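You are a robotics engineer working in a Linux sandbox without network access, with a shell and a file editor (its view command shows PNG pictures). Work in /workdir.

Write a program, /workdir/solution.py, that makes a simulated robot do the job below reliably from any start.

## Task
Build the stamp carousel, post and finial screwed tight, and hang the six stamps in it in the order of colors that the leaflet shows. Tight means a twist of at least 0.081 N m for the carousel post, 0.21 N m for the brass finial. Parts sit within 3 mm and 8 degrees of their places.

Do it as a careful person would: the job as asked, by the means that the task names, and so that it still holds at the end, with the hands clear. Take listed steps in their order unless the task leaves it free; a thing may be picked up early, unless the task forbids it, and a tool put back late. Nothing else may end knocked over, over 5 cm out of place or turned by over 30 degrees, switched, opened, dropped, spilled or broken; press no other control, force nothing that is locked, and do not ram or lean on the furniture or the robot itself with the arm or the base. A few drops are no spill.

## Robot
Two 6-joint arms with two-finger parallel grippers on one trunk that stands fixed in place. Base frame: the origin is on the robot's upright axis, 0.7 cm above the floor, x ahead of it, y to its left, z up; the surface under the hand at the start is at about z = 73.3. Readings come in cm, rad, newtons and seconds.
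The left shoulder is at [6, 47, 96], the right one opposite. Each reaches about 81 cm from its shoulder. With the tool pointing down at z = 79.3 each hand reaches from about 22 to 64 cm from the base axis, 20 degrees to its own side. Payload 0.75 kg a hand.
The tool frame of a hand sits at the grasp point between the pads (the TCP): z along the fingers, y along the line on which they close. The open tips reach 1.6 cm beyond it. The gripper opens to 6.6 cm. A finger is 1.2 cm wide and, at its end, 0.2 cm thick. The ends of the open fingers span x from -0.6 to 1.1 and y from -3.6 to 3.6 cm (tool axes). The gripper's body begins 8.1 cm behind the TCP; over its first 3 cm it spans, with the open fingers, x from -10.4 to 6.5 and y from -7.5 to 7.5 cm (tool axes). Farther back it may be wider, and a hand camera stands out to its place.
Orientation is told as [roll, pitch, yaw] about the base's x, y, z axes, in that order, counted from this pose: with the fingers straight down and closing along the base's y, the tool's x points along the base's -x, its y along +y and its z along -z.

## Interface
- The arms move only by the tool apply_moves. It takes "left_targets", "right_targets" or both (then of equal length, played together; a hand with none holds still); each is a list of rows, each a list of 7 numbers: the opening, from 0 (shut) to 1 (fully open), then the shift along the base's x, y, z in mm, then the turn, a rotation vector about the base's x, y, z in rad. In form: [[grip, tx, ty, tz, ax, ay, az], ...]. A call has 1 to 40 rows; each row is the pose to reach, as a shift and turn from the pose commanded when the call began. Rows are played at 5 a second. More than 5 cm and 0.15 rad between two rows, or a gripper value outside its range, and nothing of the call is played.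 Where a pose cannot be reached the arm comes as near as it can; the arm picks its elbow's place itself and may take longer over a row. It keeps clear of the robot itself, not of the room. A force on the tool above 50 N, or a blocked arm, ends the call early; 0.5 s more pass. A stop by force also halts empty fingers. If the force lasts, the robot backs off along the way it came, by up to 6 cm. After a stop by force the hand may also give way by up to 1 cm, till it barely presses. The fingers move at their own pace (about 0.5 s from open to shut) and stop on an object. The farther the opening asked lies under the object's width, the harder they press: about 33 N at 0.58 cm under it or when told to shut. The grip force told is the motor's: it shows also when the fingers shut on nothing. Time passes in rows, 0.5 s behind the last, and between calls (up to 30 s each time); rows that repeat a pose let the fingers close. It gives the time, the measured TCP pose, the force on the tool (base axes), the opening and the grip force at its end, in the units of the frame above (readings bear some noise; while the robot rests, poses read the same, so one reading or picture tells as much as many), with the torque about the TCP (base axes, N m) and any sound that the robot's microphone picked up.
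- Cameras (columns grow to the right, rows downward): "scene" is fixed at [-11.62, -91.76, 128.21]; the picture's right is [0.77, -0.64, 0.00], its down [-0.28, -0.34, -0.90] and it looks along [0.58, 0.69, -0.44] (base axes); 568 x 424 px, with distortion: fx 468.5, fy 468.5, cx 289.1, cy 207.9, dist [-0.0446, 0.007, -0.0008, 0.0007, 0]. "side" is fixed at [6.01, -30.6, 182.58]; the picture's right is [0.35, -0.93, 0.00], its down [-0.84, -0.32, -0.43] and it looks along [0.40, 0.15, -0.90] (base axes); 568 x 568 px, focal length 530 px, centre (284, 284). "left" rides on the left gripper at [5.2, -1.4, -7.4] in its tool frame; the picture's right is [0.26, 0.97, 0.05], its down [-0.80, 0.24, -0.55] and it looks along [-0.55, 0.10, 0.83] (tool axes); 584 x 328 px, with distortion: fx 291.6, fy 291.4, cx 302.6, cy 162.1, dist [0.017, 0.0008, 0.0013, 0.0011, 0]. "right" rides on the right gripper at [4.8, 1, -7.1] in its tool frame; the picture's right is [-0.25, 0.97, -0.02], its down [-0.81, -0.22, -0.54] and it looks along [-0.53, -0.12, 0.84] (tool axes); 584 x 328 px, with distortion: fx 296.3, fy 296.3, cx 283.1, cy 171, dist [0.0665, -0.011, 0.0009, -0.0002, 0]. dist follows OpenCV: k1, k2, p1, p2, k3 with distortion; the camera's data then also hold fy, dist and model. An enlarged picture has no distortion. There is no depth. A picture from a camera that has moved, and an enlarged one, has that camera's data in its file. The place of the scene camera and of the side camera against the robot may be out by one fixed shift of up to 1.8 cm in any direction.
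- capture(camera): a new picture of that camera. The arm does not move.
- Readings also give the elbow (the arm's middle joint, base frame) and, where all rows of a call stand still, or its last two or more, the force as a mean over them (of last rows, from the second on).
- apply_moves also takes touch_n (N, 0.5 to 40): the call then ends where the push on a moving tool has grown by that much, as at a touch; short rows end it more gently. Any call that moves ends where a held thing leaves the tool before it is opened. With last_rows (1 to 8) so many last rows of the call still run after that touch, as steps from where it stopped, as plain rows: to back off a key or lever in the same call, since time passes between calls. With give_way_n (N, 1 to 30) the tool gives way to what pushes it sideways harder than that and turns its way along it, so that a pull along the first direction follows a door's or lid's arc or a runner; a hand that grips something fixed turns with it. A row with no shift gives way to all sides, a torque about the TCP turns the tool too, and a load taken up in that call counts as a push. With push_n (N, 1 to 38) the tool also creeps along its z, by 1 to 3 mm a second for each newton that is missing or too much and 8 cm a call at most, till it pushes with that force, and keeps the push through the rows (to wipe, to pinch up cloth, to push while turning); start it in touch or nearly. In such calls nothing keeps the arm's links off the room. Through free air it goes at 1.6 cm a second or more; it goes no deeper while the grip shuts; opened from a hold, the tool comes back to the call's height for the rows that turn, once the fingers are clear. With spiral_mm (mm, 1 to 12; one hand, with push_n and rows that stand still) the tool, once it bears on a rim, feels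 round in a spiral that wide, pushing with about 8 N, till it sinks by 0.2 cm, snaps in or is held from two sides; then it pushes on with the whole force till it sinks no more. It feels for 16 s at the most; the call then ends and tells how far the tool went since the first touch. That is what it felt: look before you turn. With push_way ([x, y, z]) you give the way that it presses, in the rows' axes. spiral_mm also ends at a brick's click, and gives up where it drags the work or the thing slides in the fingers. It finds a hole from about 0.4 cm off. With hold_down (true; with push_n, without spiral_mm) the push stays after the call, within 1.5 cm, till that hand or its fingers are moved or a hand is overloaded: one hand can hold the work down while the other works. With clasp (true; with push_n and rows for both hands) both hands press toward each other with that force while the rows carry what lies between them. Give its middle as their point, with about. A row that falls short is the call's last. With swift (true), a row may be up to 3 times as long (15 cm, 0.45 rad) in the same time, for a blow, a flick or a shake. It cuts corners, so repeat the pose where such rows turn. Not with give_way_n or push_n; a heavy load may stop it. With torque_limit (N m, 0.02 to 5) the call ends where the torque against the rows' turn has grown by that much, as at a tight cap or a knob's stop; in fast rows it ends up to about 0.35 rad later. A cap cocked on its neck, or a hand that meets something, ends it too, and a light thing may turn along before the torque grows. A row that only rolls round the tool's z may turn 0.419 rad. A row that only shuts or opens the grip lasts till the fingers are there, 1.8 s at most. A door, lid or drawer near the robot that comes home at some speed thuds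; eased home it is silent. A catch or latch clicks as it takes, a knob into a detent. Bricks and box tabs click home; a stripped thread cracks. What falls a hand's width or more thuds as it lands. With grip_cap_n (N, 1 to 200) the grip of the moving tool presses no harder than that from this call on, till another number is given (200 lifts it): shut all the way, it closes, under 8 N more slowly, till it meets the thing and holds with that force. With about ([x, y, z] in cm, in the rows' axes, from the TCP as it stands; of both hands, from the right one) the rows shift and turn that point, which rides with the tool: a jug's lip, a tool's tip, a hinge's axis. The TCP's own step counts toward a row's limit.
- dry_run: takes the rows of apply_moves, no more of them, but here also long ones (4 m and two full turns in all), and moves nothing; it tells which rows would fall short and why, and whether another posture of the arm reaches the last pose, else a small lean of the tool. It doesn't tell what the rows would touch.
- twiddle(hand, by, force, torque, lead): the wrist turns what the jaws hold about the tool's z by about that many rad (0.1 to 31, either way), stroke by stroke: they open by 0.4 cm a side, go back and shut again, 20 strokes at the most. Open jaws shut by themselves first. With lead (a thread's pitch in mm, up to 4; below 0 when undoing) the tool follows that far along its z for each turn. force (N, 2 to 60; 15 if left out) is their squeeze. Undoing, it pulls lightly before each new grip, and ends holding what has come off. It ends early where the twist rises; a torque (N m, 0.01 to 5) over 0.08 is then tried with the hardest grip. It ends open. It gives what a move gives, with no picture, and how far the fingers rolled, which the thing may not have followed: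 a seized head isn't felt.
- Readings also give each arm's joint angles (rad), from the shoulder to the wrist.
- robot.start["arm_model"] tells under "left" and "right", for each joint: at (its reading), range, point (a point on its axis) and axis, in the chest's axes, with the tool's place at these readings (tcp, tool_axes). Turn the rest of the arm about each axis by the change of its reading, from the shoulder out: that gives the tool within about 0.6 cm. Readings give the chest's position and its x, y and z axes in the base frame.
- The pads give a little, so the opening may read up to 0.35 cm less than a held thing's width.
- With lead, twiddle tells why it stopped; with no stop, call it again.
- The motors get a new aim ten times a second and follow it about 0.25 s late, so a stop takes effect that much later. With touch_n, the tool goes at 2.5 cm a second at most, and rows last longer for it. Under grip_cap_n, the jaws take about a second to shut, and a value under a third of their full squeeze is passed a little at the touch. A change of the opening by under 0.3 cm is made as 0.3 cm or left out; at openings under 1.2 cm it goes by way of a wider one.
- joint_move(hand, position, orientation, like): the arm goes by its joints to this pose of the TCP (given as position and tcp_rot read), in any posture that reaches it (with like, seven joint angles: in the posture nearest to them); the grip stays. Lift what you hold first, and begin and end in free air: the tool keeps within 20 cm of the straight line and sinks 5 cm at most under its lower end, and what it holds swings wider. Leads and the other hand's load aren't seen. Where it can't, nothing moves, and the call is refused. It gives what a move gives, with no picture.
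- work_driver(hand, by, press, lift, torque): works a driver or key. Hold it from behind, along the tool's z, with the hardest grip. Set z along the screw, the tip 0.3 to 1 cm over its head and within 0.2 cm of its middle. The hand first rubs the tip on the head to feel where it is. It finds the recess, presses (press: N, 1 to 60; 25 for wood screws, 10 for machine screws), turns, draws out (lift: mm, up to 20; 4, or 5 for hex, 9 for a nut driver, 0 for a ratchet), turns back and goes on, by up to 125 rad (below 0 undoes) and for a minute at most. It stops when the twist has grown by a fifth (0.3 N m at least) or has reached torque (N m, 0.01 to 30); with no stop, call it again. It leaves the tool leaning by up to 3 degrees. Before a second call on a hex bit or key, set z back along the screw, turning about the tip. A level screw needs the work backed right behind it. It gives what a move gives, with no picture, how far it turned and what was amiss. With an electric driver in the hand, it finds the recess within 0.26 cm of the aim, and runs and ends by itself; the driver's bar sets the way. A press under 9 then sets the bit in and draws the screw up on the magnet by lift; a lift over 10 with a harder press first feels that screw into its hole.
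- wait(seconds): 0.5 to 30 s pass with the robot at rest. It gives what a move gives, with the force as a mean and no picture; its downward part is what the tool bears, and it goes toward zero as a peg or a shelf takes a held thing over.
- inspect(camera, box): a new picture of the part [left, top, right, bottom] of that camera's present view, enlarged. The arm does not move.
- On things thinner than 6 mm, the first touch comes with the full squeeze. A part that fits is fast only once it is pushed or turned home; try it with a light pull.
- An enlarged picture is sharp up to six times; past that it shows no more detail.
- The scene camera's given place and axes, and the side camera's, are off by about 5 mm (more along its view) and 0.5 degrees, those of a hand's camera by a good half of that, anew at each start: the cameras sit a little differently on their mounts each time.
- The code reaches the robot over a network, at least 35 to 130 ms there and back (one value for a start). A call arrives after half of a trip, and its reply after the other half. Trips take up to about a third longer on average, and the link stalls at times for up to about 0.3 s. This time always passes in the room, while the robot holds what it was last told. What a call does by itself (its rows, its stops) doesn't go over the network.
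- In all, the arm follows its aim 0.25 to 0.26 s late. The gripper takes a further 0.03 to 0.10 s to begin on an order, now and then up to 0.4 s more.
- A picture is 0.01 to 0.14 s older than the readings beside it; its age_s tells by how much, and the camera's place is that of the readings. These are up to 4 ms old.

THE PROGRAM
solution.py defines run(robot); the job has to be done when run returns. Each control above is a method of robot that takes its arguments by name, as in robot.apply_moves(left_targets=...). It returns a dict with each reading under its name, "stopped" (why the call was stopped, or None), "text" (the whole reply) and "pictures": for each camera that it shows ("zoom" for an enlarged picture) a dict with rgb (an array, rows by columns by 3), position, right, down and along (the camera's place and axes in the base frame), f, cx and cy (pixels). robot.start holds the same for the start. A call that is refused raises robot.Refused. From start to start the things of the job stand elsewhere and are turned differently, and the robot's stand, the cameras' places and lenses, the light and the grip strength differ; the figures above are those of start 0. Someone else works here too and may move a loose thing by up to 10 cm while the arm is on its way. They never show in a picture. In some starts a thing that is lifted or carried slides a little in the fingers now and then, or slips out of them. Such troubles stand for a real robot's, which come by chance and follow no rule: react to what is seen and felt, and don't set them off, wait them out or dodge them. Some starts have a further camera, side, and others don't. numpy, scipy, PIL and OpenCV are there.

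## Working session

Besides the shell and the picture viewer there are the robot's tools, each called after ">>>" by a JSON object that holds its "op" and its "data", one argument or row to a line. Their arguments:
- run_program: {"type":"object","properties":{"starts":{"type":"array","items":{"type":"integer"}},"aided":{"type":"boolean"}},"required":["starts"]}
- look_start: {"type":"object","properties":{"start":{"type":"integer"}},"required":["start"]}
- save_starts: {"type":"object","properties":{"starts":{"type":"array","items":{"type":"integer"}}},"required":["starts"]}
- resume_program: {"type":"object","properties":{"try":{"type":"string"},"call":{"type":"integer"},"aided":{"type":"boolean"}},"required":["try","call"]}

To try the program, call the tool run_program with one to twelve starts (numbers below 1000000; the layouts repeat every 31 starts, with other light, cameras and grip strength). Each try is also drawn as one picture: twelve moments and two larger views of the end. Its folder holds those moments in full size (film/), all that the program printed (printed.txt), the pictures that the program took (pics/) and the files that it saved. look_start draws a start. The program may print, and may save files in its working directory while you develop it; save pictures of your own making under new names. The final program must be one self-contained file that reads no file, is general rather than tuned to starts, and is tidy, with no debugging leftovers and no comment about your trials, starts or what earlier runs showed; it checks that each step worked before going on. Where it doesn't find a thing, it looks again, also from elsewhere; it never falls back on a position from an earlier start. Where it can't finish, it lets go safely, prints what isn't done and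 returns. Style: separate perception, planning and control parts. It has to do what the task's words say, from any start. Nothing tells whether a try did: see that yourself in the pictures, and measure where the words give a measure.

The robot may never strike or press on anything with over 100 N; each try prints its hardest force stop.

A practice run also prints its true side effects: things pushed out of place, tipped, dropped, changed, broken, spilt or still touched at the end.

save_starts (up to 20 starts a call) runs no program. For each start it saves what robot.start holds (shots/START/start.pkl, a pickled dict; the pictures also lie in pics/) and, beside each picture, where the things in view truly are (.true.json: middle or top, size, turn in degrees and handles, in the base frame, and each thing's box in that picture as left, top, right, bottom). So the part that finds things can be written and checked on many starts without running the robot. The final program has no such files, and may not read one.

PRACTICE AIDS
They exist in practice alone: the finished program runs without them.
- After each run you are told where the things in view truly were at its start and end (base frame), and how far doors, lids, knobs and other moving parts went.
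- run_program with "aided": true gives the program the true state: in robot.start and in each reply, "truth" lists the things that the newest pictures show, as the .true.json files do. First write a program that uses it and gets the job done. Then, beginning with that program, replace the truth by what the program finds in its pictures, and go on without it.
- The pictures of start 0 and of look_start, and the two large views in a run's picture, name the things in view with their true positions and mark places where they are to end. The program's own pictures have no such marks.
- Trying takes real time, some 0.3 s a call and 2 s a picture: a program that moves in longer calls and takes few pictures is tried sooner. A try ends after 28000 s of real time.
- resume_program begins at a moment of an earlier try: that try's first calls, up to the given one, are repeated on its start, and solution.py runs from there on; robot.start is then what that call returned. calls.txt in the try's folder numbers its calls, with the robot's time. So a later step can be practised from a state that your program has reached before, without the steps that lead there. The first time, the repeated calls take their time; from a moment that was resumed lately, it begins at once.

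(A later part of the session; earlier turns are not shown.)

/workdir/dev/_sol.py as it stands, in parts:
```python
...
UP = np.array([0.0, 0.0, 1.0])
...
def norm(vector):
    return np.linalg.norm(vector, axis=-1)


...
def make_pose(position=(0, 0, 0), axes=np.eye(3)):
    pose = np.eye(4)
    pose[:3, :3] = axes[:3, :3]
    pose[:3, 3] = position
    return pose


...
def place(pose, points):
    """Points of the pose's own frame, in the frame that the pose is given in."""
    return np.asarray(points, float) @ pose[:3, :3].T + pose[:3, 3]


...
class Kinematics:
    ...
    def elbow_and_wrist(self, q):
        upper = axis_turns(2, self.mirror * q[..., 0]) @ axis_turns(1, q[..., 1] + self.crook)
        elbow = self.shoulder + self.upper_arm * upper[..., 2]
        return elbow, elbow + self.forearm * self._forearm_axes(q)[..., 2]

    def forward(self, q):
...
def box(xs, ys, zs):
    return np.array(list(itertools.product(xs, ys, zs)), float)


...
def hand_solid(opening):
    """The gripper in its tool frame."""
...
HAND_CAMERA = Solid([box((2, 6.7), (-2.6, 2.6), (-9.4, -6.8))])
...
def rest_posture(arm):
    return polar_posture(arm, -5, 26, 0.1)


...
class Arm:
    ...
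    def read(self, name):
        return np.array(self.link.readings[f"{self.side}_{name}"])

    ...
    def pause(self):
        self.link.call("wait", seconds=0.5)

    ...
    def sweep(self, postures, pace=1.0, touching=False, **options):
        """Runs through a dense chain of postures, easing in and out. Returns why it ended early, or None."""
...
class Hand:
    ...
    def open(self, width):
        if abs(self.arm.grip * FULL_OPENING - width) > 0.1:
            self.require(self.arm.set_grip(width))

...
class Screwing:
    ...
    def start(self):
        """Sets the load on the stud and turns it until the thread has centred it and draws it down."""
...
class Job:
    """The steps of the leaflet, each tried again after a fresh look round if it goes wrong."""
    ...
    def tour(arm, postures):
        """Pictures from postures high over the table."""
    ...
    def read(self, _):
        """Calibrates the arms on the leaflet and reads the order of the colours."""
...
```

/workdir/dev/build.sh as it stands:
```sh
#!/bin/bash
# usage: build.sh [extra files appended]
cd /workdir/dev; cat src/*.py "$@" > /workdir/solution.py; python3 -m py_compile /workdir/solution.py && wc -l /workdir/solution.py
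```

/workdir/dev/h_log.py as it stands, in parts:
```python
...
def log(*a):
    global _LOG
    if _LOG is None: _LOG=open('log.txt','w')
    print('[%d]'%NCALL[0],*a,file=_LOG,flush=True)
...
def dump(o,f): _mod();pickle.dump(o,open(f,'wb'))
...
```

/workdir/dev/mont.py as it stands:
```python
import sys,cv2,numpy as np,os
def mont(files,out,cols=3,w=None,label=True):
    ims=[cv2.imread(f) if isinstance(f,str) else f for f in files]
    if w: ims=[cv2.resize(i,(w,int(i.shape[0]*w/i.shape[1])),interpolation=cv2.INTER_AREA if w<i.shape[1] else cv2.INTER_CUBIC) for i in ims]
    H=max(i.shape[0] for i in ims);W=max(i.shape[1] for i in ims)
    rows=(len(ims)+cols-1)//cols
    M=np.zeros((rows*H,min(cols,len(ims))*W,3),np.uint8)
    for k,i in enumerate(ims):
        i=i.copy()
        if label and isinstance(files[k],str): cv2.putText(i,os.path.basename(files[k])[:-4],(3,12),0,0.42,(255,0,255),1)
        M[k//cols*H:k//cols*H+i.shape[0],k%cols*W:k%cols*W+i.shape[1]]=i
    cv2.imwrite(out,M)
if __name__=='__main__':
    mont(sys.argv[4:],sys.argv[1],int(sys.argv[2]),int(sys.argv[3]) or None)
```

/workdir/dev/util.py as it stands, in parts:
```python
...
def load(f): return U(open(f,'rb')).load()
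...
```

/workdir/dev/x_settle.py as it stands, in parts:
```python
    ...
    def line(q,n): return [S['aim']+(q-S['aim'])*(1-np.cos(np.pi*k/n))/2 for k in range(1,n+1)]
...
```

```bash
cd /workdir && cat > solution.py <<'E'
import cv2
def run(robot):
    for cam in ('scene','side'):
        try:
            p=robot.capture(camera=cam)['pictures'][cam]
        except Exception as e:
            print(e);continue
        cv2.imwrite('x_%s.png'%cam,p['rgb'][...,::-1])
        import numpy as np
        d=np.array([39,-18,85.])-p['position'];z=d@p['along'];u=p['cx']+p['f']*(d@p['right'])/z;v=p['cy']+p['f']*(d@p['down'])/z
        q=robot.inspect(camera=cam,box=[int(u-110),int(v-110),int(u+110),int(v+90)])['pictures']['zoom']
        cv2.imwrite('z_%s.png'%cam,q['rgb'][...,::-1])
E
sed -n 440,449p runs/035_start14/calls.txt | cut -c1-150
```

```text
440 676.7 s apply_moves
441 677.8 s wait
442 677.9 s capture
443 679.6 s apply_moves
444 681.5 s apply_moves
445 682.6 s wait
446 682.7 s capture
447 684.1 s apply_moves
448 685.5 s apply_moves
449 686.9 s apply_moves
```

>>> {"op": "resume_program", "data": {
  "try": "035_start14",
  "call": 446,
  "aided": true
}}

```text
start 14: the program ran to its end; ended at 683 s after 4 calls; force stops 0; side effects: sc wheel is still touched; picture: runs/036_start14/film.png
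truly, at the start (base frame, cm): carousel foot middle [43.9, -3.1, 75.5], turned 140.0 degrees; stamp holder disc middle [50.5, -51.8, 75.3], turned -122.0 degrees; red office stamp middle [53.9, 10.3, 77.4], turned 173.0 degrees; yellow office stamp middle [31.2, 36.1, 77.4], turned 75.0 degrees; green office stamp middle [52.2, 38.7, 78.0], turned 14.0 degrees; blue office stamp middle [31.5, 24.8, 77.4], turned -82.0 degrees; white office stamp middle [59.3, 30.8, 78.0], turned -116.0 degrees; black office stamp middle [44.8, 12.0, 77.4], turned 3.0 degrees; carousel post middle [36.2, -30.6, 81.2], turned -138.0 degrees; brass finial middle [39.0, -26.1, 75.2], turned 173.0 degrees; stamp board middle [48.8, 30.0, 74.1], turned -101.0 degrees; carousel board middle [44.6, -39.8, 74.6], turned -83.0 degrees; carousel leaflet middle [75.7, -4.4, 87.1], turned -88.0 degrees
truly, at the end (base frame, cm): carousel foot middle [37.5, -6.9, 75.7], turned 138.0 degrees; stamp holder disc middle [37.6, -7.5, 88.6], turned -145.0 degrees; red office stamp middle [53.9, 10.3, 77.4], turned 173.0 degrees; yellow office stamp middle [31.2, 36.1, 77.4], turned 75.0 degrees; green office stamp middle [52.2, 38.7, 78.0], turned 14.0 degrees; blue office stamp middle [31.5, 24.8, 77.4], turned -82.0 degrees; white office stamp middle [59.3, 30.8, 78.0], turned -116.0 degrees; black office stamp middle [44.8, 12.0, 77.4], turned 3.0 degrees; carousel post middle [37.5, -7.3, 83.3], turned -148.0 degrees; brass finial middle [39.0, -26.1, 75.2], turned 173.0 degrees; carousel board middle [44.6, -39.8, 74.6], turned -83.0 degrees; stamp board middle [48.8, 30.0, 74.1], turned -101.0 degrees; carousel leaflet middle [75.7, -4.4, 87.1], turned -88.0 degrees
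```

```bash
cd /workdir/dev && ls ../runs/036_start14/*.png; python3 -c "
from util import *
mont([cv2.imread(f) for f in sorted(glob.glob('../runs/036_start14/z_*.png'))],'../view/a.png',2,760)"; cat src/40_plan.py
```

```text
../runs/036_start14/film.png
../runs/036_start14/x_scene.png
../runs/036_start14/x_side.png
../runs/036_start14/z_scene.png
../runs/036_start14/z_side.png
# ======================================================================================
# Planning: free ways for an arm
# ======================================================================================

def hand_points(kinematics, posture, opening=FULL_OPENING):
    """Points all over a hand and its forearm, for the other arm to keep away from."""
    corners = np.vstack([hand_solid(opening).corners, HAND_CAMERA.corners]).reshape(-1, 4, 3)
    pairs = (corners[:, None] + corners[:, :, None]).reshape(-1, 3) / 2
    forearm = np.linspace(*kinematics.elbow_and_wrist(posture), 10)[:, None] + box(*[(-2, 2)] * 3)
    return np.vstack([place(kinematics.forward(posture), np.unique(pairs, axis=0)), forearm.reshape(-1, 3)])


class Planner:
    """Clearances and routes for one arm with its fingers at one opening; `load` is posed in the tool frame."""

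    MARGIN, LEAST_MARGIN = 2.5, 0.8
    STAND_FRONT, STAND_TOP = 16.0, 94.0

    def __init__(self, kinematics, obstacles, floor, opening=FULL_OPENING, load=None):
        self.kinematics, self.obstacles, self.floor, self.load = kinematics, obstacles, floor, load
        self.solids = (hand_solid(round(opening, 1)), HAND_CAMERA)
        self.corners = np.vstack([solid.corners for solid in self.solids] + ([load.skin] if load else []))

    def clearance(self, posture):
        pose = self.kinematics.forward(posture)
        corners = place(pose, self.corners)
        gaps = [6.0, (corners[:, 2] + (self.corners[:, 2] > 0)).min() - self.floor,
                np.maximum(corners[:, 0] - self.STAND_FRONT, corners[:, 2] - self.STAND_TOP).min()]
        if len(self.obstacles):
            elbow, wrist = self.kinematics.elbow_and_wrist(posture)
            shares = np.clip((self.obstacles - elbow) @ (wrist - elbow) / self.kinematics.forearm ** 2, 0, 1)
            gaps.append(norm(self.obstacles - elbow - shares[:, None] * (wrist - elbow)).min() - 4.0)
            near = place(inverse(pose), self.obstacles)
            near = near[((near > self.corners.min(axis=0) - 4) & (near < self.corners.max(axis=0) + 4)).all(axis=1)]
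            if len(near):
                gaps += [solid.distance(near).min() for solid in self.solids]
                if self.load:
                    gaps.append(self.load.shape.solid.distance(self.load.own(near)).min())
        return min(gaps)

    def allows(self, posture, margin):
        return self.kinematics.slack(posture) > 0 and self.clearance(posture) > margin

    def route(self, start, goal):
        """The shortest of some arched ways between two postures that is free; None if none is."""
        first, last = (self.clearance(posture) - 0.2 for posture in (start, goal))
        for margin, roundabout in ((self.MARGIN, False), (self.LEAST_MARGIN, False), (self.LEAST_MARGIN, True)):
            ways = [self._chain([start, *rise, *fall[::-1], goal]) for rise, fall
                    in itertools.product(self._exits(start, roundabout), self._exits(goal, roundabout))]
            for way in sorted(ways, key=len):
                tools = self.kinematics.forward(way)[:, :3, 3]
                needed = np.minimum(first + 0.25 * np.maximum(0, norm(tools - tools[0]) - 3),
                                    last + 0.25 * np.maximum(0, norm(tools - tools[-1]) - 3))
                order = np.argsort(np.arange(len(way)) % 7, kind="stable")
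                if all(self.clearance(way[k]) >= min(needed[k], margin) for k in order):
                    return way[1:]
        return None

    def _exits(self, posture, roundabout):
        """Ways to leave a posture: directly, upward, backward, drawn in toward the shoulder; else also sideways."""
        pose = self.kinematics.forward(posture)
        back, inward = -pose[:3, 2], unit((self.kinematics.shoulder - pose[:3, 3]) * [1, 1, 0])
        ways = [[4 * UP], [9 * UP], [15 * UP], [22 * UP], [8 * UP + 8 * inward], [7 * back, 7 * back + 12 * UP],
                [6 * UP, 8 * UP + 16 * inward], [12 * UP, 18 * UP + 14 * inward]]
        exits = [[]]
        if roundabout:
            asides = [2 * UP + size * np.cross(UP, inward) for size in (-16, -8, 8, 16)]
            ways += [[aside + 3 * inward, aside + 4 * UP + 18 * inward] for aside in asides]
            exits += [[posture - angle * np.eye(6)[1]] for angle in (0.15, 0.3)]
        exits += [list(self.kinematics.solve(np.array([shifted(pose, shift) for shift in way]))) for way in ways]
        return [way for way in exits if all(self.kinematics.slack(own) > -0.05 for own in way)]

    def _chain(self, postures):
        chain = [postures[0]]
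        for a, b in zip(postures, postures[1:]):
            chain += list(np.linspace(a, b, 2 + int(norm((b - a) * [50, 50, 35, 20, 20, 10]) / 1.5))[1:])
        return np.array(chain)
```

View /workdir/view/a.png

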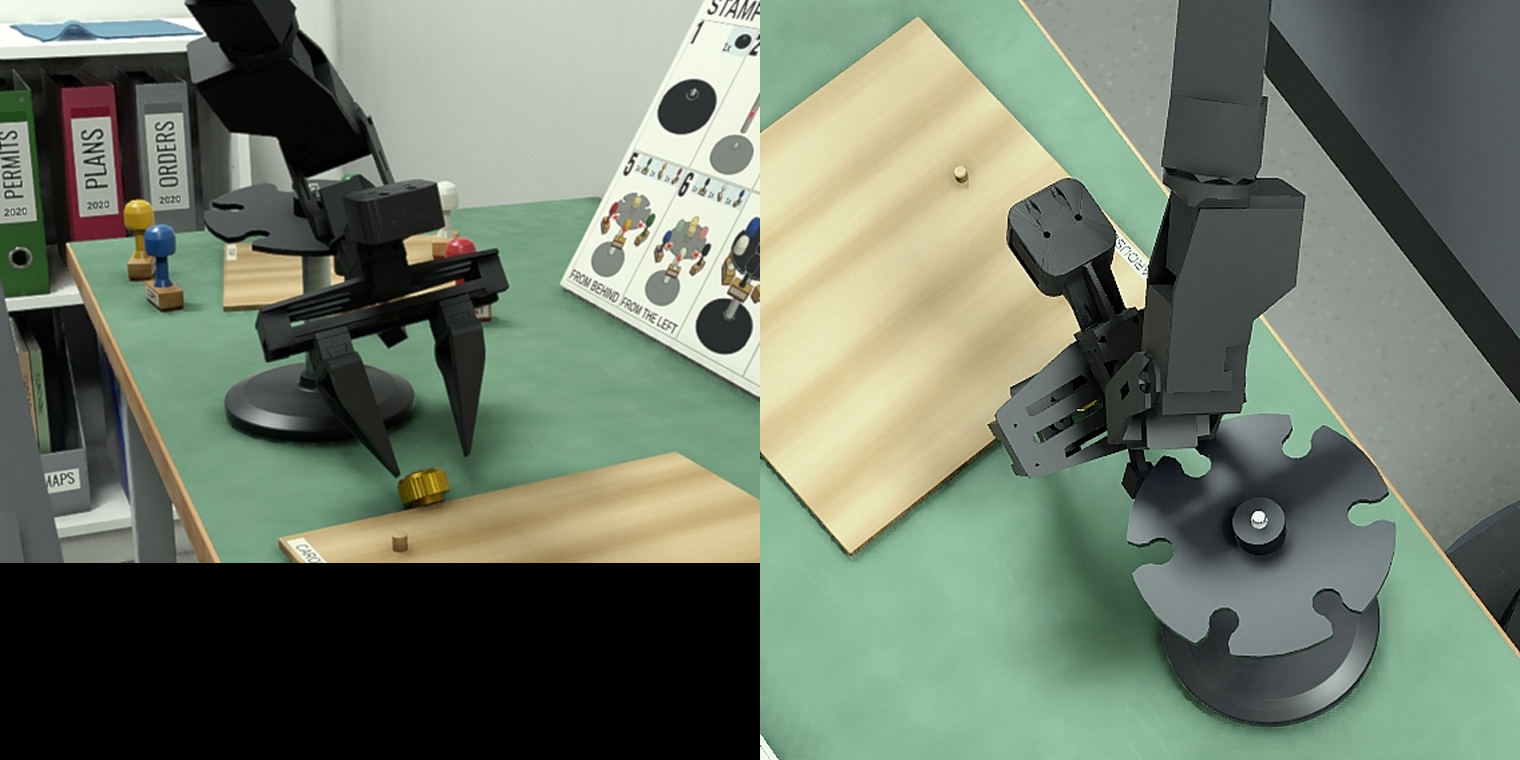

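```bash
cd /workdir/dev && ls ../runs/036_start14/pics | tail -8; grep -n "class Kinematics" -A75 src/10_geom.py | cut -d- -f2- | grep -v "^$"
```

```text
494_scene.json
494_scene.png
495_zoom.json
495_zoom.png
496_side.json
496_side.png
497_zoom.json
497_zoom.png
104:class Kinematics:
    """One arm: waist, shoulder, elbow and a roll-pitch-roll wrist. Works on arrays of postures, too."""
    JOINTS = [0, 1, 3, 4, 5, 6]
    def __init__(self, model, chest):
        points = np.array(model["point"]) + chest
        self.limits = np.array(model["range"])[self.JOINTS]
        self.mirror = np.sign(model["axis"][0][2])
        self.shoulder = points[1]
        upper = points[3] - points[1]
        self.upper_arm = norm(upper)
        self.crook = np.arctan2(upper @ heading(self.mirror * model["at"][0]), upper[2]) - model["at"][1]
        self.forearm = norm(points[5] - points[3])
        self.hand = norm(np.array(model["tcp"]) + chest - points[5])
    def _forearm_axes(self, q):
        return axis_turns(2, self.mirror * q[..., 0]) @ axis_turns(1, q[..., 1] + q[..., 2])
    def elbow_and_wrist(self, q):
        upper = axis_turns(2, self.mirror * q[..., 0]) @ axis_turns(1, q[..., 1] + self.crook)
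        elbow = self.shoulder + self.upper_arm * upper[..., 2]
        return elbow, elbow + self.forearm * self._forearm_axes(q)[..., 2]
    def forward(self, q):
        q = np.asarray(q, float)
        pose = np.zeros(q.shape[:-1] + (4, 4))
        pose[..., :3, :3] = (self._forearm_axes(q) @ axis_turns(2, self.mirror * q[..., 3])
                             @ axis_turns(1, q[..., 4]) @ axis_turns(2, self.mirror * q[..., 5]))
        pose[..., :3, 3] = self.elbow_and_wrist(q)[1] + self.hand * pose[..., :3, 2]
        pose[..., 3, 3] = 1
        return pose
    def solve(self, pose):
        """Joint angles for a tool pose, with the elbow up and the wrist bent its usual way."""
        wrist = pose[..., :3, 3] - self.hand * pose[..., :3, 2] - self.shoulder
        a, b, reach = self.upper_arm, self.forearm, norm(wrist)
        bend = np.arccos(np.clip((reach ** 2 - a * a - b * b) / (2 * a * b), -1, 1))
        q = np.zeros(pose.shape[:-2] + (6,))
        q[..., 0] = self.mirror * np.arctan2(wrist[..., 1], wrist[..., 0])
        q[..., 1] = np.arccos(wrist[..., 2] / reach) - np.arctan2(b * np.sin(bend), a + b * np.cos(bend)) - self.crook
        q[..., 2] = bend + self.crook
        rest = np.swapaxes(self._forearm_axes(q), -1, -2) @ pose[..., :3, :3]
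        q[..., 3] = self.mirror * np.arctan2(rest[..., 1, 2], rest[..., 0, 2])
        q[..., 4] = np.arccos(np.clip(rest[..., 2, 2], -1, 1))
        q[..., 5] = self.mirror * np.arctan2(rest[..., 2, 1], -rest[..., 2, 0])
        return q
    def slack(self, q):
        """How far a posture is from the joints' ends and from a straight elbow or wrist; negative if too near."""
        room = np.minimum(q - self.limits[:, 0], self.limits[:, 1] - q).min(axis=-1)
        return np.min([room - 0.12, q[..., 2] - self.crook - 0.42, q[..., 4] - 0.25], axis=0)
    def jacobian(self, q, point):
        """Shift of a point of the tool's frame, and turn of the tool, for a small turn of each joint."""
        here, moved = self.forward(q), self.forward(q + 1e-5 * np.eye(6))
        shift = moved[:, :3, :3] @ point + moved[:, :3, 3] - place(here, point)
        return np.hstack([shift, rotation_vector(moved[:, :3, :3] @ here[:3, :3].T)]).T / 1e-5
```

```bash
cd /workdir/dev && cat > t23.py <<'E'
from util import *
import json
d='/workdir/runs/035_start14';V={v.number:v for v in load(d+'/views.pkl')};v=V[446];K=v.errors.kinematics
q=v.motors+v.errors.joints;print(q,K.hand,K.forearm,K.mirror)
T=K.forward(q);W=K.forward(q*[1,1,1,1,1,0]);F=K.forward(q*[1,1,1,1,0,0])@make_pose(-K.hand*UP)
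def wire(im,P,B,col,cam):
    pts=place(P,B);dd=pts-cam['position'];z=dd@cam['along'];u=np.c_[cam['cx']+cam['f']*(dd@cam['right'])/z,cam['cy']+cam['f']*(dd@cam['down'])/z]+cam['off']
    for i in range(8):
        for b in (1,2,4):
            if not i&b: cv2.line(im,tuple(u[i].astype(int)),tuple(u[i|b].astype(int)),col,1,cv2.LINE_AA)
ims=[]
for n,off in (('495_zoom',eval(sys.argv[1])),('497_zoom',eval(sys.argv[2]))):
    cam={k:np.array(x) for k,x in json.load(open('../runs/036_start14/pics/%s.json'%n)).items()};cam['off']=np.array(off)
    im=cv2.imread('../runs/036_start14/pics/%s.png'%n);im=(255*(im/255.)**.6).astype(np.uint8);print(im.shape)
    for B in hand_solid(4.3).corners.reshape(-1,8,3)[[0,2,4,6]]: wire(im,T,B,(255,0,255),cam)
    wire(im,make_pose([37.6,-7.5,89.9]),box((-.3,.3),(-.3,.3),(-.3,.1)),(0,0,255),cam)
    wire(im,W,box((-2.5,4),(-3,3),(-22,-11)),(0,255,255),cam)
    wire(im,F,box((-3,3),(-3,3),(-10,2)),(255,255,0),cam)
    ims.append(im)
mont(ims,'../view/a.png',2,850)
E
python3 t23.py 0,0 0,0
```

```text
[ 0.81  0.69  1.65 -0.52  1.18  2.68] 19.982825125592232 30.00338814200823 1.0
(421, 568, 3)
(568, 568, 3)
```

View /workdir/view/a.png

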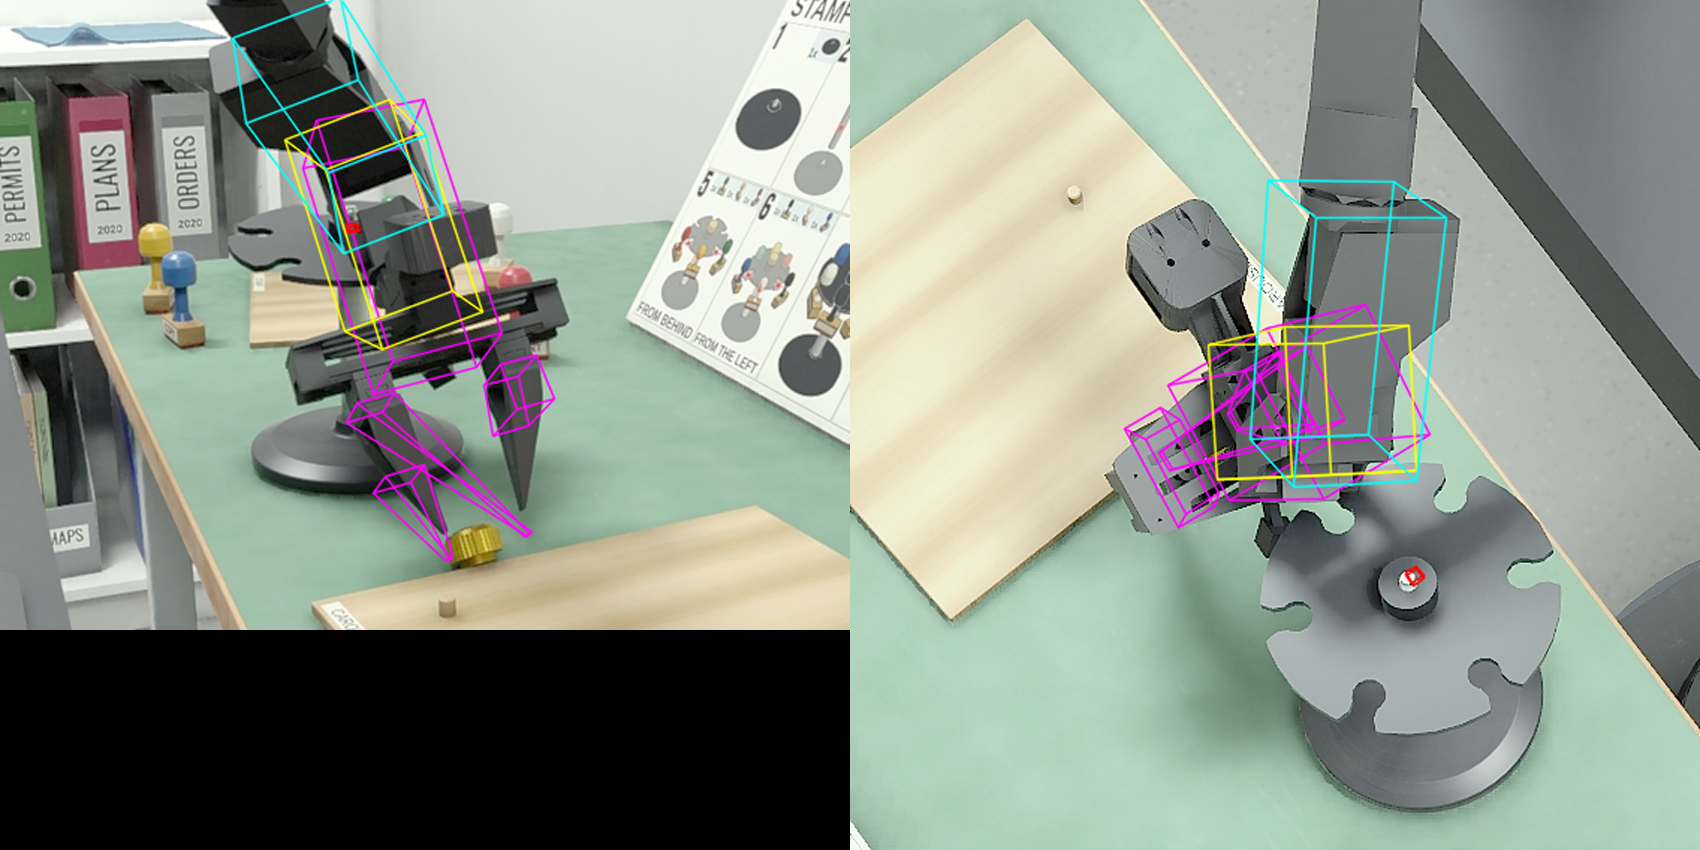

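```bash
cd /workdir/dev && cat > h_wrist.py <<'E'

def run(robot):
    job=Job(robot);a=job.arms[1];out=[]
    job.tour(job.arms[0],[])
    for q in ([0.75,0.1,1.5,0,1.54,3.0],[-0.7,0.1,1.5,0,1.54,3.0],[0.75,0.1,1.3,0,0.05,3.0],[0.75,0.1,1.3,1.57,0.05,3.0],[0.75,0.1,1.3,1.57,1.5,3.0]):
        a.sweep(np.linspace(a.posture,q,30)[1:]);a.pause();m=a.motors;w=a.kinematics.elbow_and_wrist(m)[1]
        for cam,h in (('scene',110),('side',110)):
            p=robot.start['pictures'][cam];d=w-p['position'];z=d@p['along'];u=p['cx']+p['f']*(d@p['right'])/z;v=p['cy']+p['f']*(d@p['down'])/z
            H,Wd=p['rgb'].shape[:2];u=np.clip(u,h,Wd-h);v=np.clip(v,h,H-h)
            out.append((m,robot.inspect(camera=cam,box=[int(u-h),int(v-h),int(u+h),int(v+h)])['pictures']['zoom']))
    dump((a.kinematics,out),'w.pkl')
E
./build.sh h_log.py h_wrist.py
```

```text
2504 /workdir/solution.py
```

>>> {"op": "run_program", "data": {
  "starts": [14],
  "aided": true
}}

```text
start 14: the program ran to its end; ended at 34 s after 21 calls; force stops 0; side effects: none; picture: runs/037_start14/film.png
truly, at the start (base frame, cm): carousel foot middle [43.9, -3.1, 75.5], turned 140.0 degrees; stamp holder disc middle [50.5, -51.8, 75.3], turned -122.0 degrees; red office stamp middle [53.9, 10.3, 77.4], turned 173.0 degrees; yellow office stamp middle [31.2, 36.1, 77.4], turned 75.0 degrees; green office stamp middle [52.2, 38.7, 78.0], turned 14.0 degrees; blue office stamp middle [31.5, 24.8, 77.4], turned -82.0 degrees; white office stamp middle [59.3, 30.8, 78.0], turned -116.0 degrees; black office stamp middle [44.8, 12.0, 77.4], turned 3.0 degrees; carousel post middle [36.2, -30.6, 81.2], turned -138.0 degrees; brass finial middle [39.0, -26.1, 75.2], turned 173.0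 degrees; stamp board middle [48.8, 30.0, 74.1], turned -101.0 degrees; carousel board middle [44.6, -39.8, 74.6], turned -83.0 degrees; carousel leaflet middle [75.7, -4.4, 87.1], turned -88.0 degrees
truly, at the end (base frame, cm): carousel foot middle [43.9, -3.1, 75.5], turned 140.0 degrees; stamp holder disc middle [50.5, -51.8, 75.3], turned -122.0 degrees; red office stamp middle [53.9, 10.3, 77.4], turned 173.0 degrees; yellow office stamp middle [31.2, 36.1, 77.4], turned 75.0 degrees; green office stamp middle [52.2, 38.7, 78.0], turned 14.0 degrees; blue office stamp middle [31.5, 24.8, 77.4], turned -82.0 degrees; white office stamp middle [59.3, 30.8, 78.0], turned -116.0 degrees; black office stamp middle [44.8, 12.0, 77.4], turned 3.0 degrees; carousel post middle [36.2, -30.6, 81.2], turned -138.0 degrees; brass finial middle [39.0, -26.1, 75.2], turned 173.0 degrees; stamp board middle [48.8, 30.0, 74.1], turned -101.0 degrees
```

```bash
cd /workdir/dev && cat > t24.py <<'E'
from util import *
K,out=load('/workdir/runs/037_start14/w.pkl')
def wire(im,P,B,col,cam):
    pts=place(P,B);dd=pts-cam['position'];z=dd@cam['along'];u=np.c_[cam['cx']+cam['f']*(dd@cam['right'])/z,cam['cy']+cam['f']*(dd@cam['down'])/z]
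    for i in range(8):
        for b in (1,2,4):
            if not i&b: cv2.line(im,tuple(u[i].astype(int)),tuple(u[i|b].astype(int)),col,1,cv2.LINE_AA)
ims=[]
for q,cam in out:
    T=K.forward(q);W=K.forward(q*[1,1,1,1,1,0]);F=K.forward(q*[1,1,1,1,0,0])@make_pose(-K.hand*UP)
    im=(255*(cam['rgb'][...,::-1]/255.)**.6).astype(np.uint8).copy()
    for B in hand_solid(6.6).corners[-24:].reshape(-1,8,3)[[0,2]]: wire(im,T,B,(255,0,255),cam)
    wire(im,W,box((-4,2.5),(-3,3),(-22,-11)),(0,255,255),cam)
    wire(im,F,box((-3,3),(-3,3),(-10,2)),(255,255,0),cam)
    ims.append(im)
mont(ims[:2]+ims[3:9],'../view/a.png',4,480)
E
python3 t24.py
```

```text
(no output)
```

View /workdir/view/a.png

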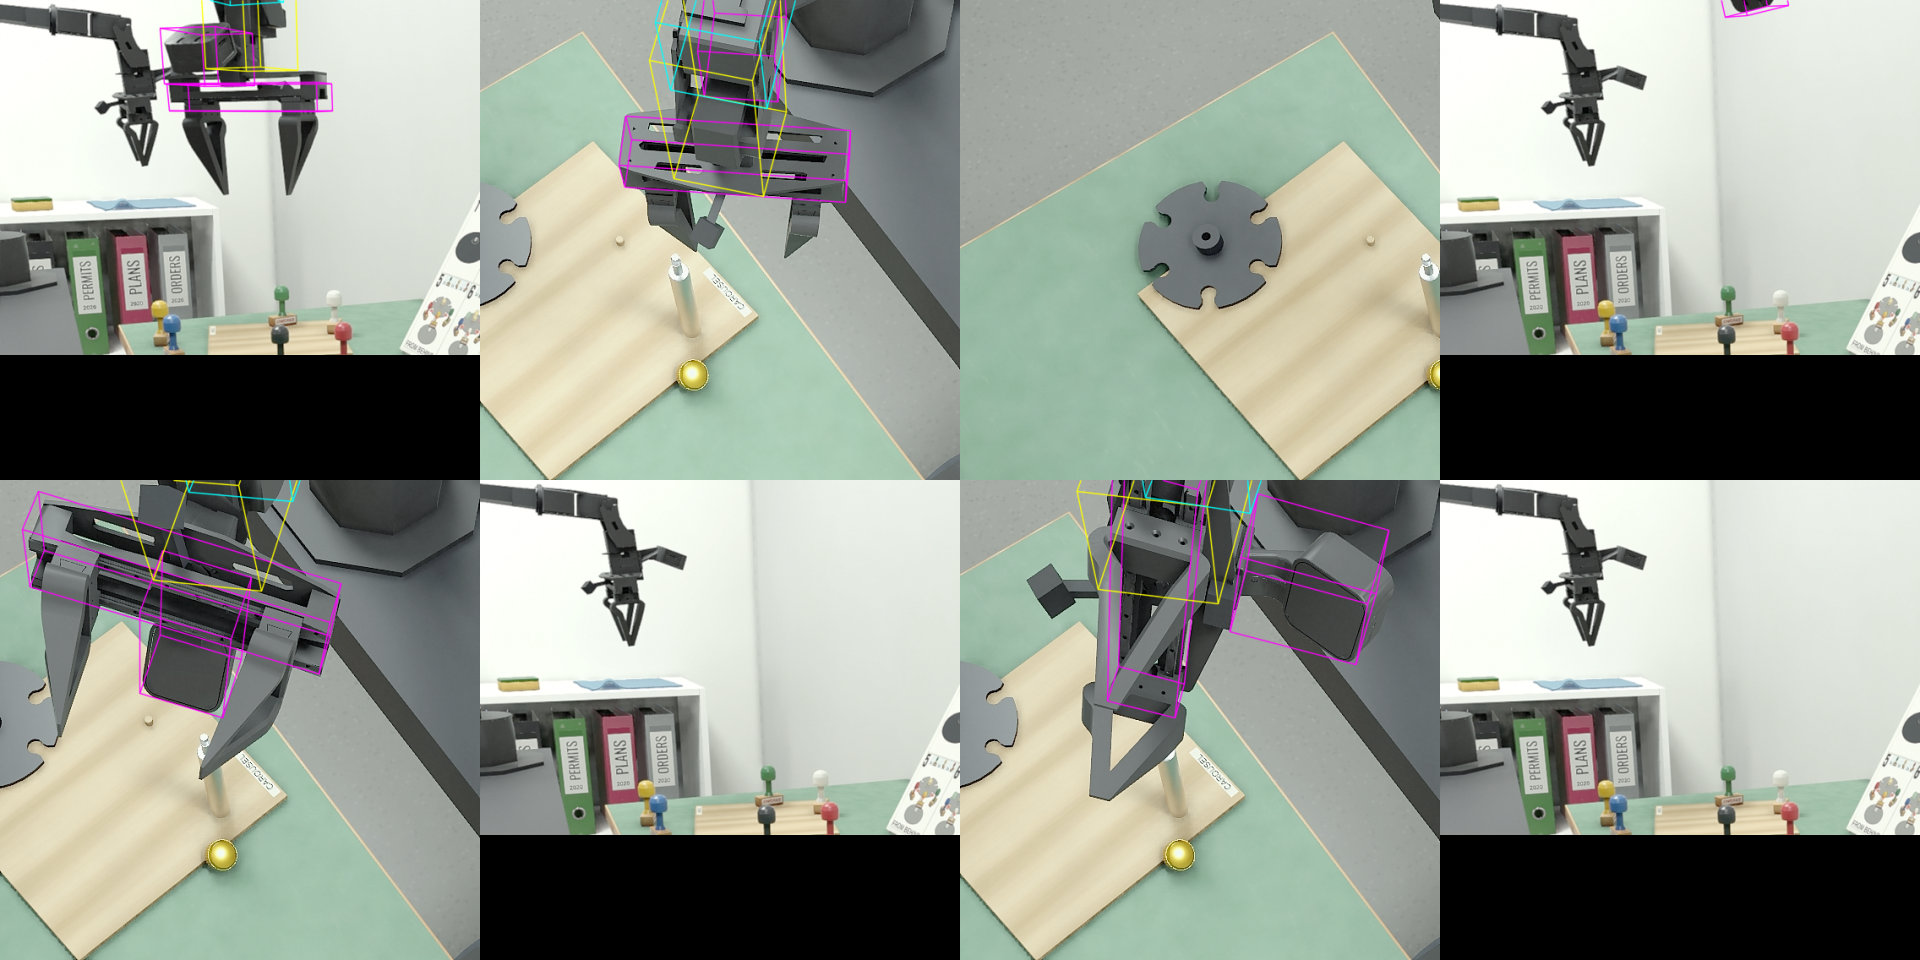

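```bash
cd /workdir/dev && cat >> t24.py <<'E'
job,_=load('/workdir/runs/035_start14/ck_140.pkl');a=job.arms[0];K=a.kinematics;q=rest_posture(a)+a.errors.joints
cam=dict(out[6][1]);k=4;im=cv2.resize((255*(cam['rgb'][:210,60:260,::-1]/255.)**.6).astype(np.uint8),None,fx=k,fy=k,interpolation=cv2.INTER_CUBIC)
cam['f']*=k;cam['cx']=(cam['cx']-60)*k;cam['cy']*=k
T=K.forward(q);W=K.forward(q*[1,1,1,1,1,0]);F=K.forward(q*[1,1,1,1,0,0])@make_pose(-K.hand*UP)
im0=im.copy()
for B in hand_solid(6.6).corners[-24:].reshape(-1,8,3)[[0,2]]: wire(im,T,B,(255,0,255),cam)
wire(im,T,HAND_CAMERA.corners,(255,0,255),cam)
wire(im,W,box((-4,2.5),(-3,3),(-22,-11)),(0,200,255),cam);wire(im,F,box((-3,3),(-3,3),(-10,2)),(255,200,0),cam)
mont([im0,im],'../view/a.png',2,650)
E
python3 t24.py
```

```text
(no output)
```

View /workdir/view/a.png

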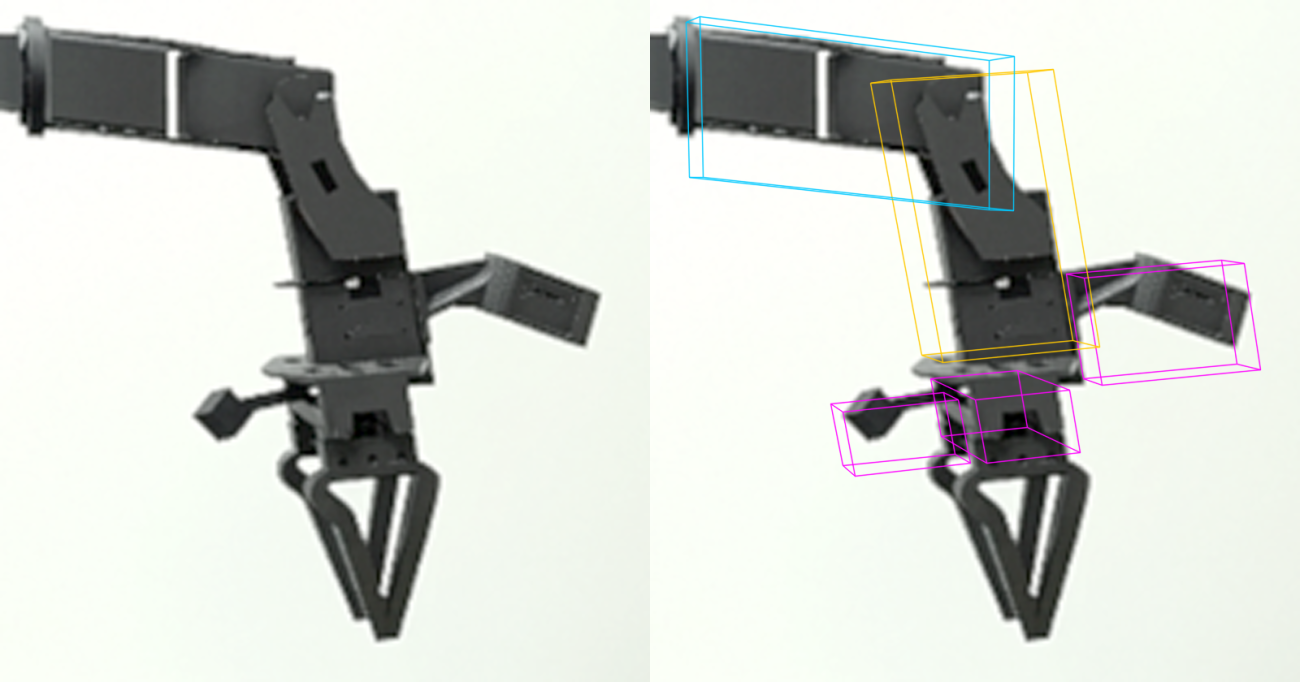

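```bash
cd /workdir/dev && cat > t25.py <<'E'
import re,glob,numpy as np,os,sys
E=[]
for d in sorted(glob.glob('/workdir/runs/%s_start*'%sys.argv[1])):
    if not os.path.isdir(d): continue
    for l in open(d+'/log.txt'):
        m=re.search(r' go \w+ \[.*?\] \[(.*?)\]',l)
        if m:
            e=np.linalg.norm([float(x) for x in m.group(1).split()]);E.append(e)
            if e>6: print(d[14:],l.strip())
print(len(E),np.percentile(E,[50,90,99,99.9]))
E
python3 t25.py "03[045]"; grep -c "leant on" ../runs/03[045]_start*/log.txt | grep -v ":0"
```

```text
030_start0 [108]    go right [0.   0.58 0.8  0.   2.01 0.  ] [-0.5 -1.2 -5.9]
030_start4 [968]    go right [ 0.7   0.58  0.8  -0.    2.01 -0.  ] [-0.8  0.3 -6.2]
034_start17 [626]    go right [0.7  0.58 0.8  0.   2.01 0.  ] [ 1.2  0.7 -6. ]
034_start23 [86]    go left [0.35 0.58 0.8  0.   2.01 0.  ] [ 1.9  0.  -6.2]
034_start23 [856]    go left [ 0.89  0.39  1.11 -0.    1.89 -0.  ] [ 2.4 -2.4 -5.7]
034_start23 [1017]    go right [ 0.89  0.39  1.11 -0.    1.89 -0.  ] [-0.6 -0.9 -6.8]
034_start23 [1041]    go left [ 0.54  0.28  1.29 -0.    1.83 -0.  ] [-0.5 -0.5 -7.3]
034_start9 [897]    go left [0.19 0.28 1.29 0.   1.83 0.  ] [-1.4  0.  -5.9]
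034_start9 [946]    go left [-0.    0.58  0.8  -0.    2.01 -0.  ] [1.3 0.9 6.1]
035_start14 [107]    go right [ 0.7   0.58  0.8  -0.    2.01 -0.  ] [ 0.2  0.3 -6.3]
035_start23 [277]    go right [ 0.74  0.76  0.87 -0.    1.51  0.  ] [2.  0.7 7.4]
035_start23 [616]    go left [0.35 0.58 0.8  0.   2.01 0.  ] [-0.3  0.6 -7.3]
035_start23 [970]    go left [ 0.89  0.39  1.11 -0.    1.89 -0.  ] [-0.9 -1.2 -9.7]
035_start23 [1016]    go left [ 0.7   0.58  0.8  -0.    2.01 -0.  ] [ 0.7 -1.9 -8.4]
035_start23 [1150]    go left [ 0.89  0.39  1.11 -0.    1.89 -0.  ] [-0.4 -1.3 -8.7]
035_start23 [1238]    go left [ 0.7   0.58  0.8  -0.    2.01 -0.  ] [  1.4   0.9 -10.6]
035_start23 [1244]    go left [-0.    0.58  0.8  -0.    2.01 -0.  ] [ 0.7 -0.  -6.1]
035_start23 [1328]    go left [ 0.7   0.58  0.8  -0.    2.01 -0.  ] [ 1.3 -2.5 -7.5]
035_start23 [1353]    go right [ 0.35  0.58  0.8   0.    2.01 -0.  ] [-1.1 -0.  -7.7]
035_start23 [1372]    go left [ 0.89  0.39  1.11 -0.    1.89 -0.  ] [-1.4  0.5 -6. ]
035_start23 [1583]    go left [ 0.89  0.39  1.11 -0.    1.89 -0.  ] [ 0.2 -2.1 -7. ]
035_start23 [1649]    go right [ 0.54  0.28  1.29 -0.    1.83  0.  ] [-0.9  0.3 -7.1]
035_start23 [1696]    go right [ 0.35  0.58  0.8   0.    2.01 -0.  ] [-0.8 -0.6 -6.4]
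035_start23 [2013]    go right [ 0.19  0.39  1.11  0.    1.89 -0.  ] [-0.3 -0.5 -6.4]
035_start23 [2531]    go left [ 0.7   0.58  0.8  -0.    2.01 -0.  ] [ 1.  -1.  -8.9]
035_start23 [2624]    go left [0.35 0.58 0.8  0.   2.01 0.  ] [ 1.5 -0.1 -6.5]
035_start23 [2755]    go left [ 0.89  0.39  1.11 -0.    1.89 -0.  ] [ 2.1  1.  -6.6]
035_start23 [2933]    go left [ 0.7   0.58  0.8  -0.    2.01 -0.  ] [ 2.3 -1.3 -5.6]
035_start23 [2955]    go right [0.7  0.58 0.8  0.   2.01 0.  ] [ 0.6 -0.4 -6.1]
035_start23 [3550]    go left [ 0.7   0.58  0.8  -0.    2.01 -0.  ] [ 0.1 -2.7 -9.3]
035_start23 [3600]    go left [0.19 0.39 1.11 0.   1.89 0.  ] [-0.1 -2.3 -6.3]
035_start23 [3775]    go left [0.35 0.58 0.8  0.   2.01 0.  ] [ 0.5 -1.  -5.9]
035_start23 [3862]    go left [ 0.7   0.58  0.8  -0.    2.01 -0.  ] [ 0.6 -2.  -6.3]
035_start23 [4208]    go left [ 0.7   0.58  0.8  -0.    2.01 -0.  ] [  0.8   0.2 -10.2]
035_start23 [4342]    go left [ 0.89  0.39  1.11 -0.    1.89 -0.  ] [-0.7 -1.1 -7. ]
035_start23 [4364]    go right [ 0.89  0.39  1.11 -0.    1.89 -0.  ] [-1.4 -1.4 -7.9]
035_start23 [4476]    go left [ 0.54  0.28  1.29 -0.    1.83 -0.  ] [-1.  -1.3 -6.6]
035_start23 [4594]    go right [-0.16  0.28  1.29  0.    1.83  0.  ] [-0.8  0.5 -6. ]
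035_start23 [5222]    go left [ 0.7   0.58  0.8  -0.    2.01 -0.  ] [  1.1  -0.8 -10.5]
035_start23 [5444]    go left [ 0.7   0.58  0.8  -0.    2.01 -0.  ] [ 0.3 -1.7 -6.8]
035_start23 [5578]    go left [ 0.89  0.39  1.11 -0.    1.89 -0.  ] [ 0.9 -0.8 -7.4]
035_start7 [806]    go left [ 1.08  0.87  0.73  0.41  1.07 -0.79] [-0.3 -0.6  7.2]
035_start8 [776]    go left [-0.    0.58  0.8  -0.    2.01 -0.  ] [ 0.3 -0.   6.3]
035_start9 [612]    go right [ 0.7   0.58  0.8  -0.    2.01 -0.  ] [-0.4  0.6 -6.5]
4096 [1.72916165 3.26036772 6.06432151 9.6206016 ]
../runs/035_start14/log.txt:13
```

```bash
cd /workdir/dev && cat > t26.py <<'E'
import re,glob,numpy as np,os,sys
for d in sorted(glob.glob('/workdir/runs/%s_start*'%sys.argv[1])):
    if not os.path.isdir(d): continue
    L=open(d+'/log.txt').read().split('\n');step='';o=[];held=False;sw=0
    for i,l in enumerate(L):
        if 'STEP' in l: step=l
        if 'disc on' not in step: continue
        m=re.search(r'in hand \[.*?\] \[(.*?)\]',l)
        if m: sw=float(m.group(1).split()[0])
        if 'settle' in l and 'move err' in L[i+1]:
            o.append('%.0f/%.0f'%(float(re.search(r'err \[(.*?)\]',L[i+1]).group(1).split()[2]),sw))
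    print(d[14:],' '.join(o))
E
python3 t26.py "03[045]"
```

```text
030_start0 1/-0
030_start1 
030_start2 
030_start3 
030_start4 
030_start6 
034_start13 3/-11
034_start14 -2/0
034_start17 3/-12
034_start23 11/-22 10/-22 10/-22 10/-22 10/-22 2/-22
034_start30 4/-11
034_start4 0/-0
034_start5 3/0
034_start9 2/-11
035_start10 -2/-0
035_start11 4/-12 10/-21 9/-34 9/-43 9/-47 -0/-49
035_start12 1/-0
035_start14 10/0 11/-8 10/-11 11/-22 3/-24 0/-28 3/0
035_start23 -1/-23
035_start7 -0/-0
035_start8 -0/-11
035_start9 
```

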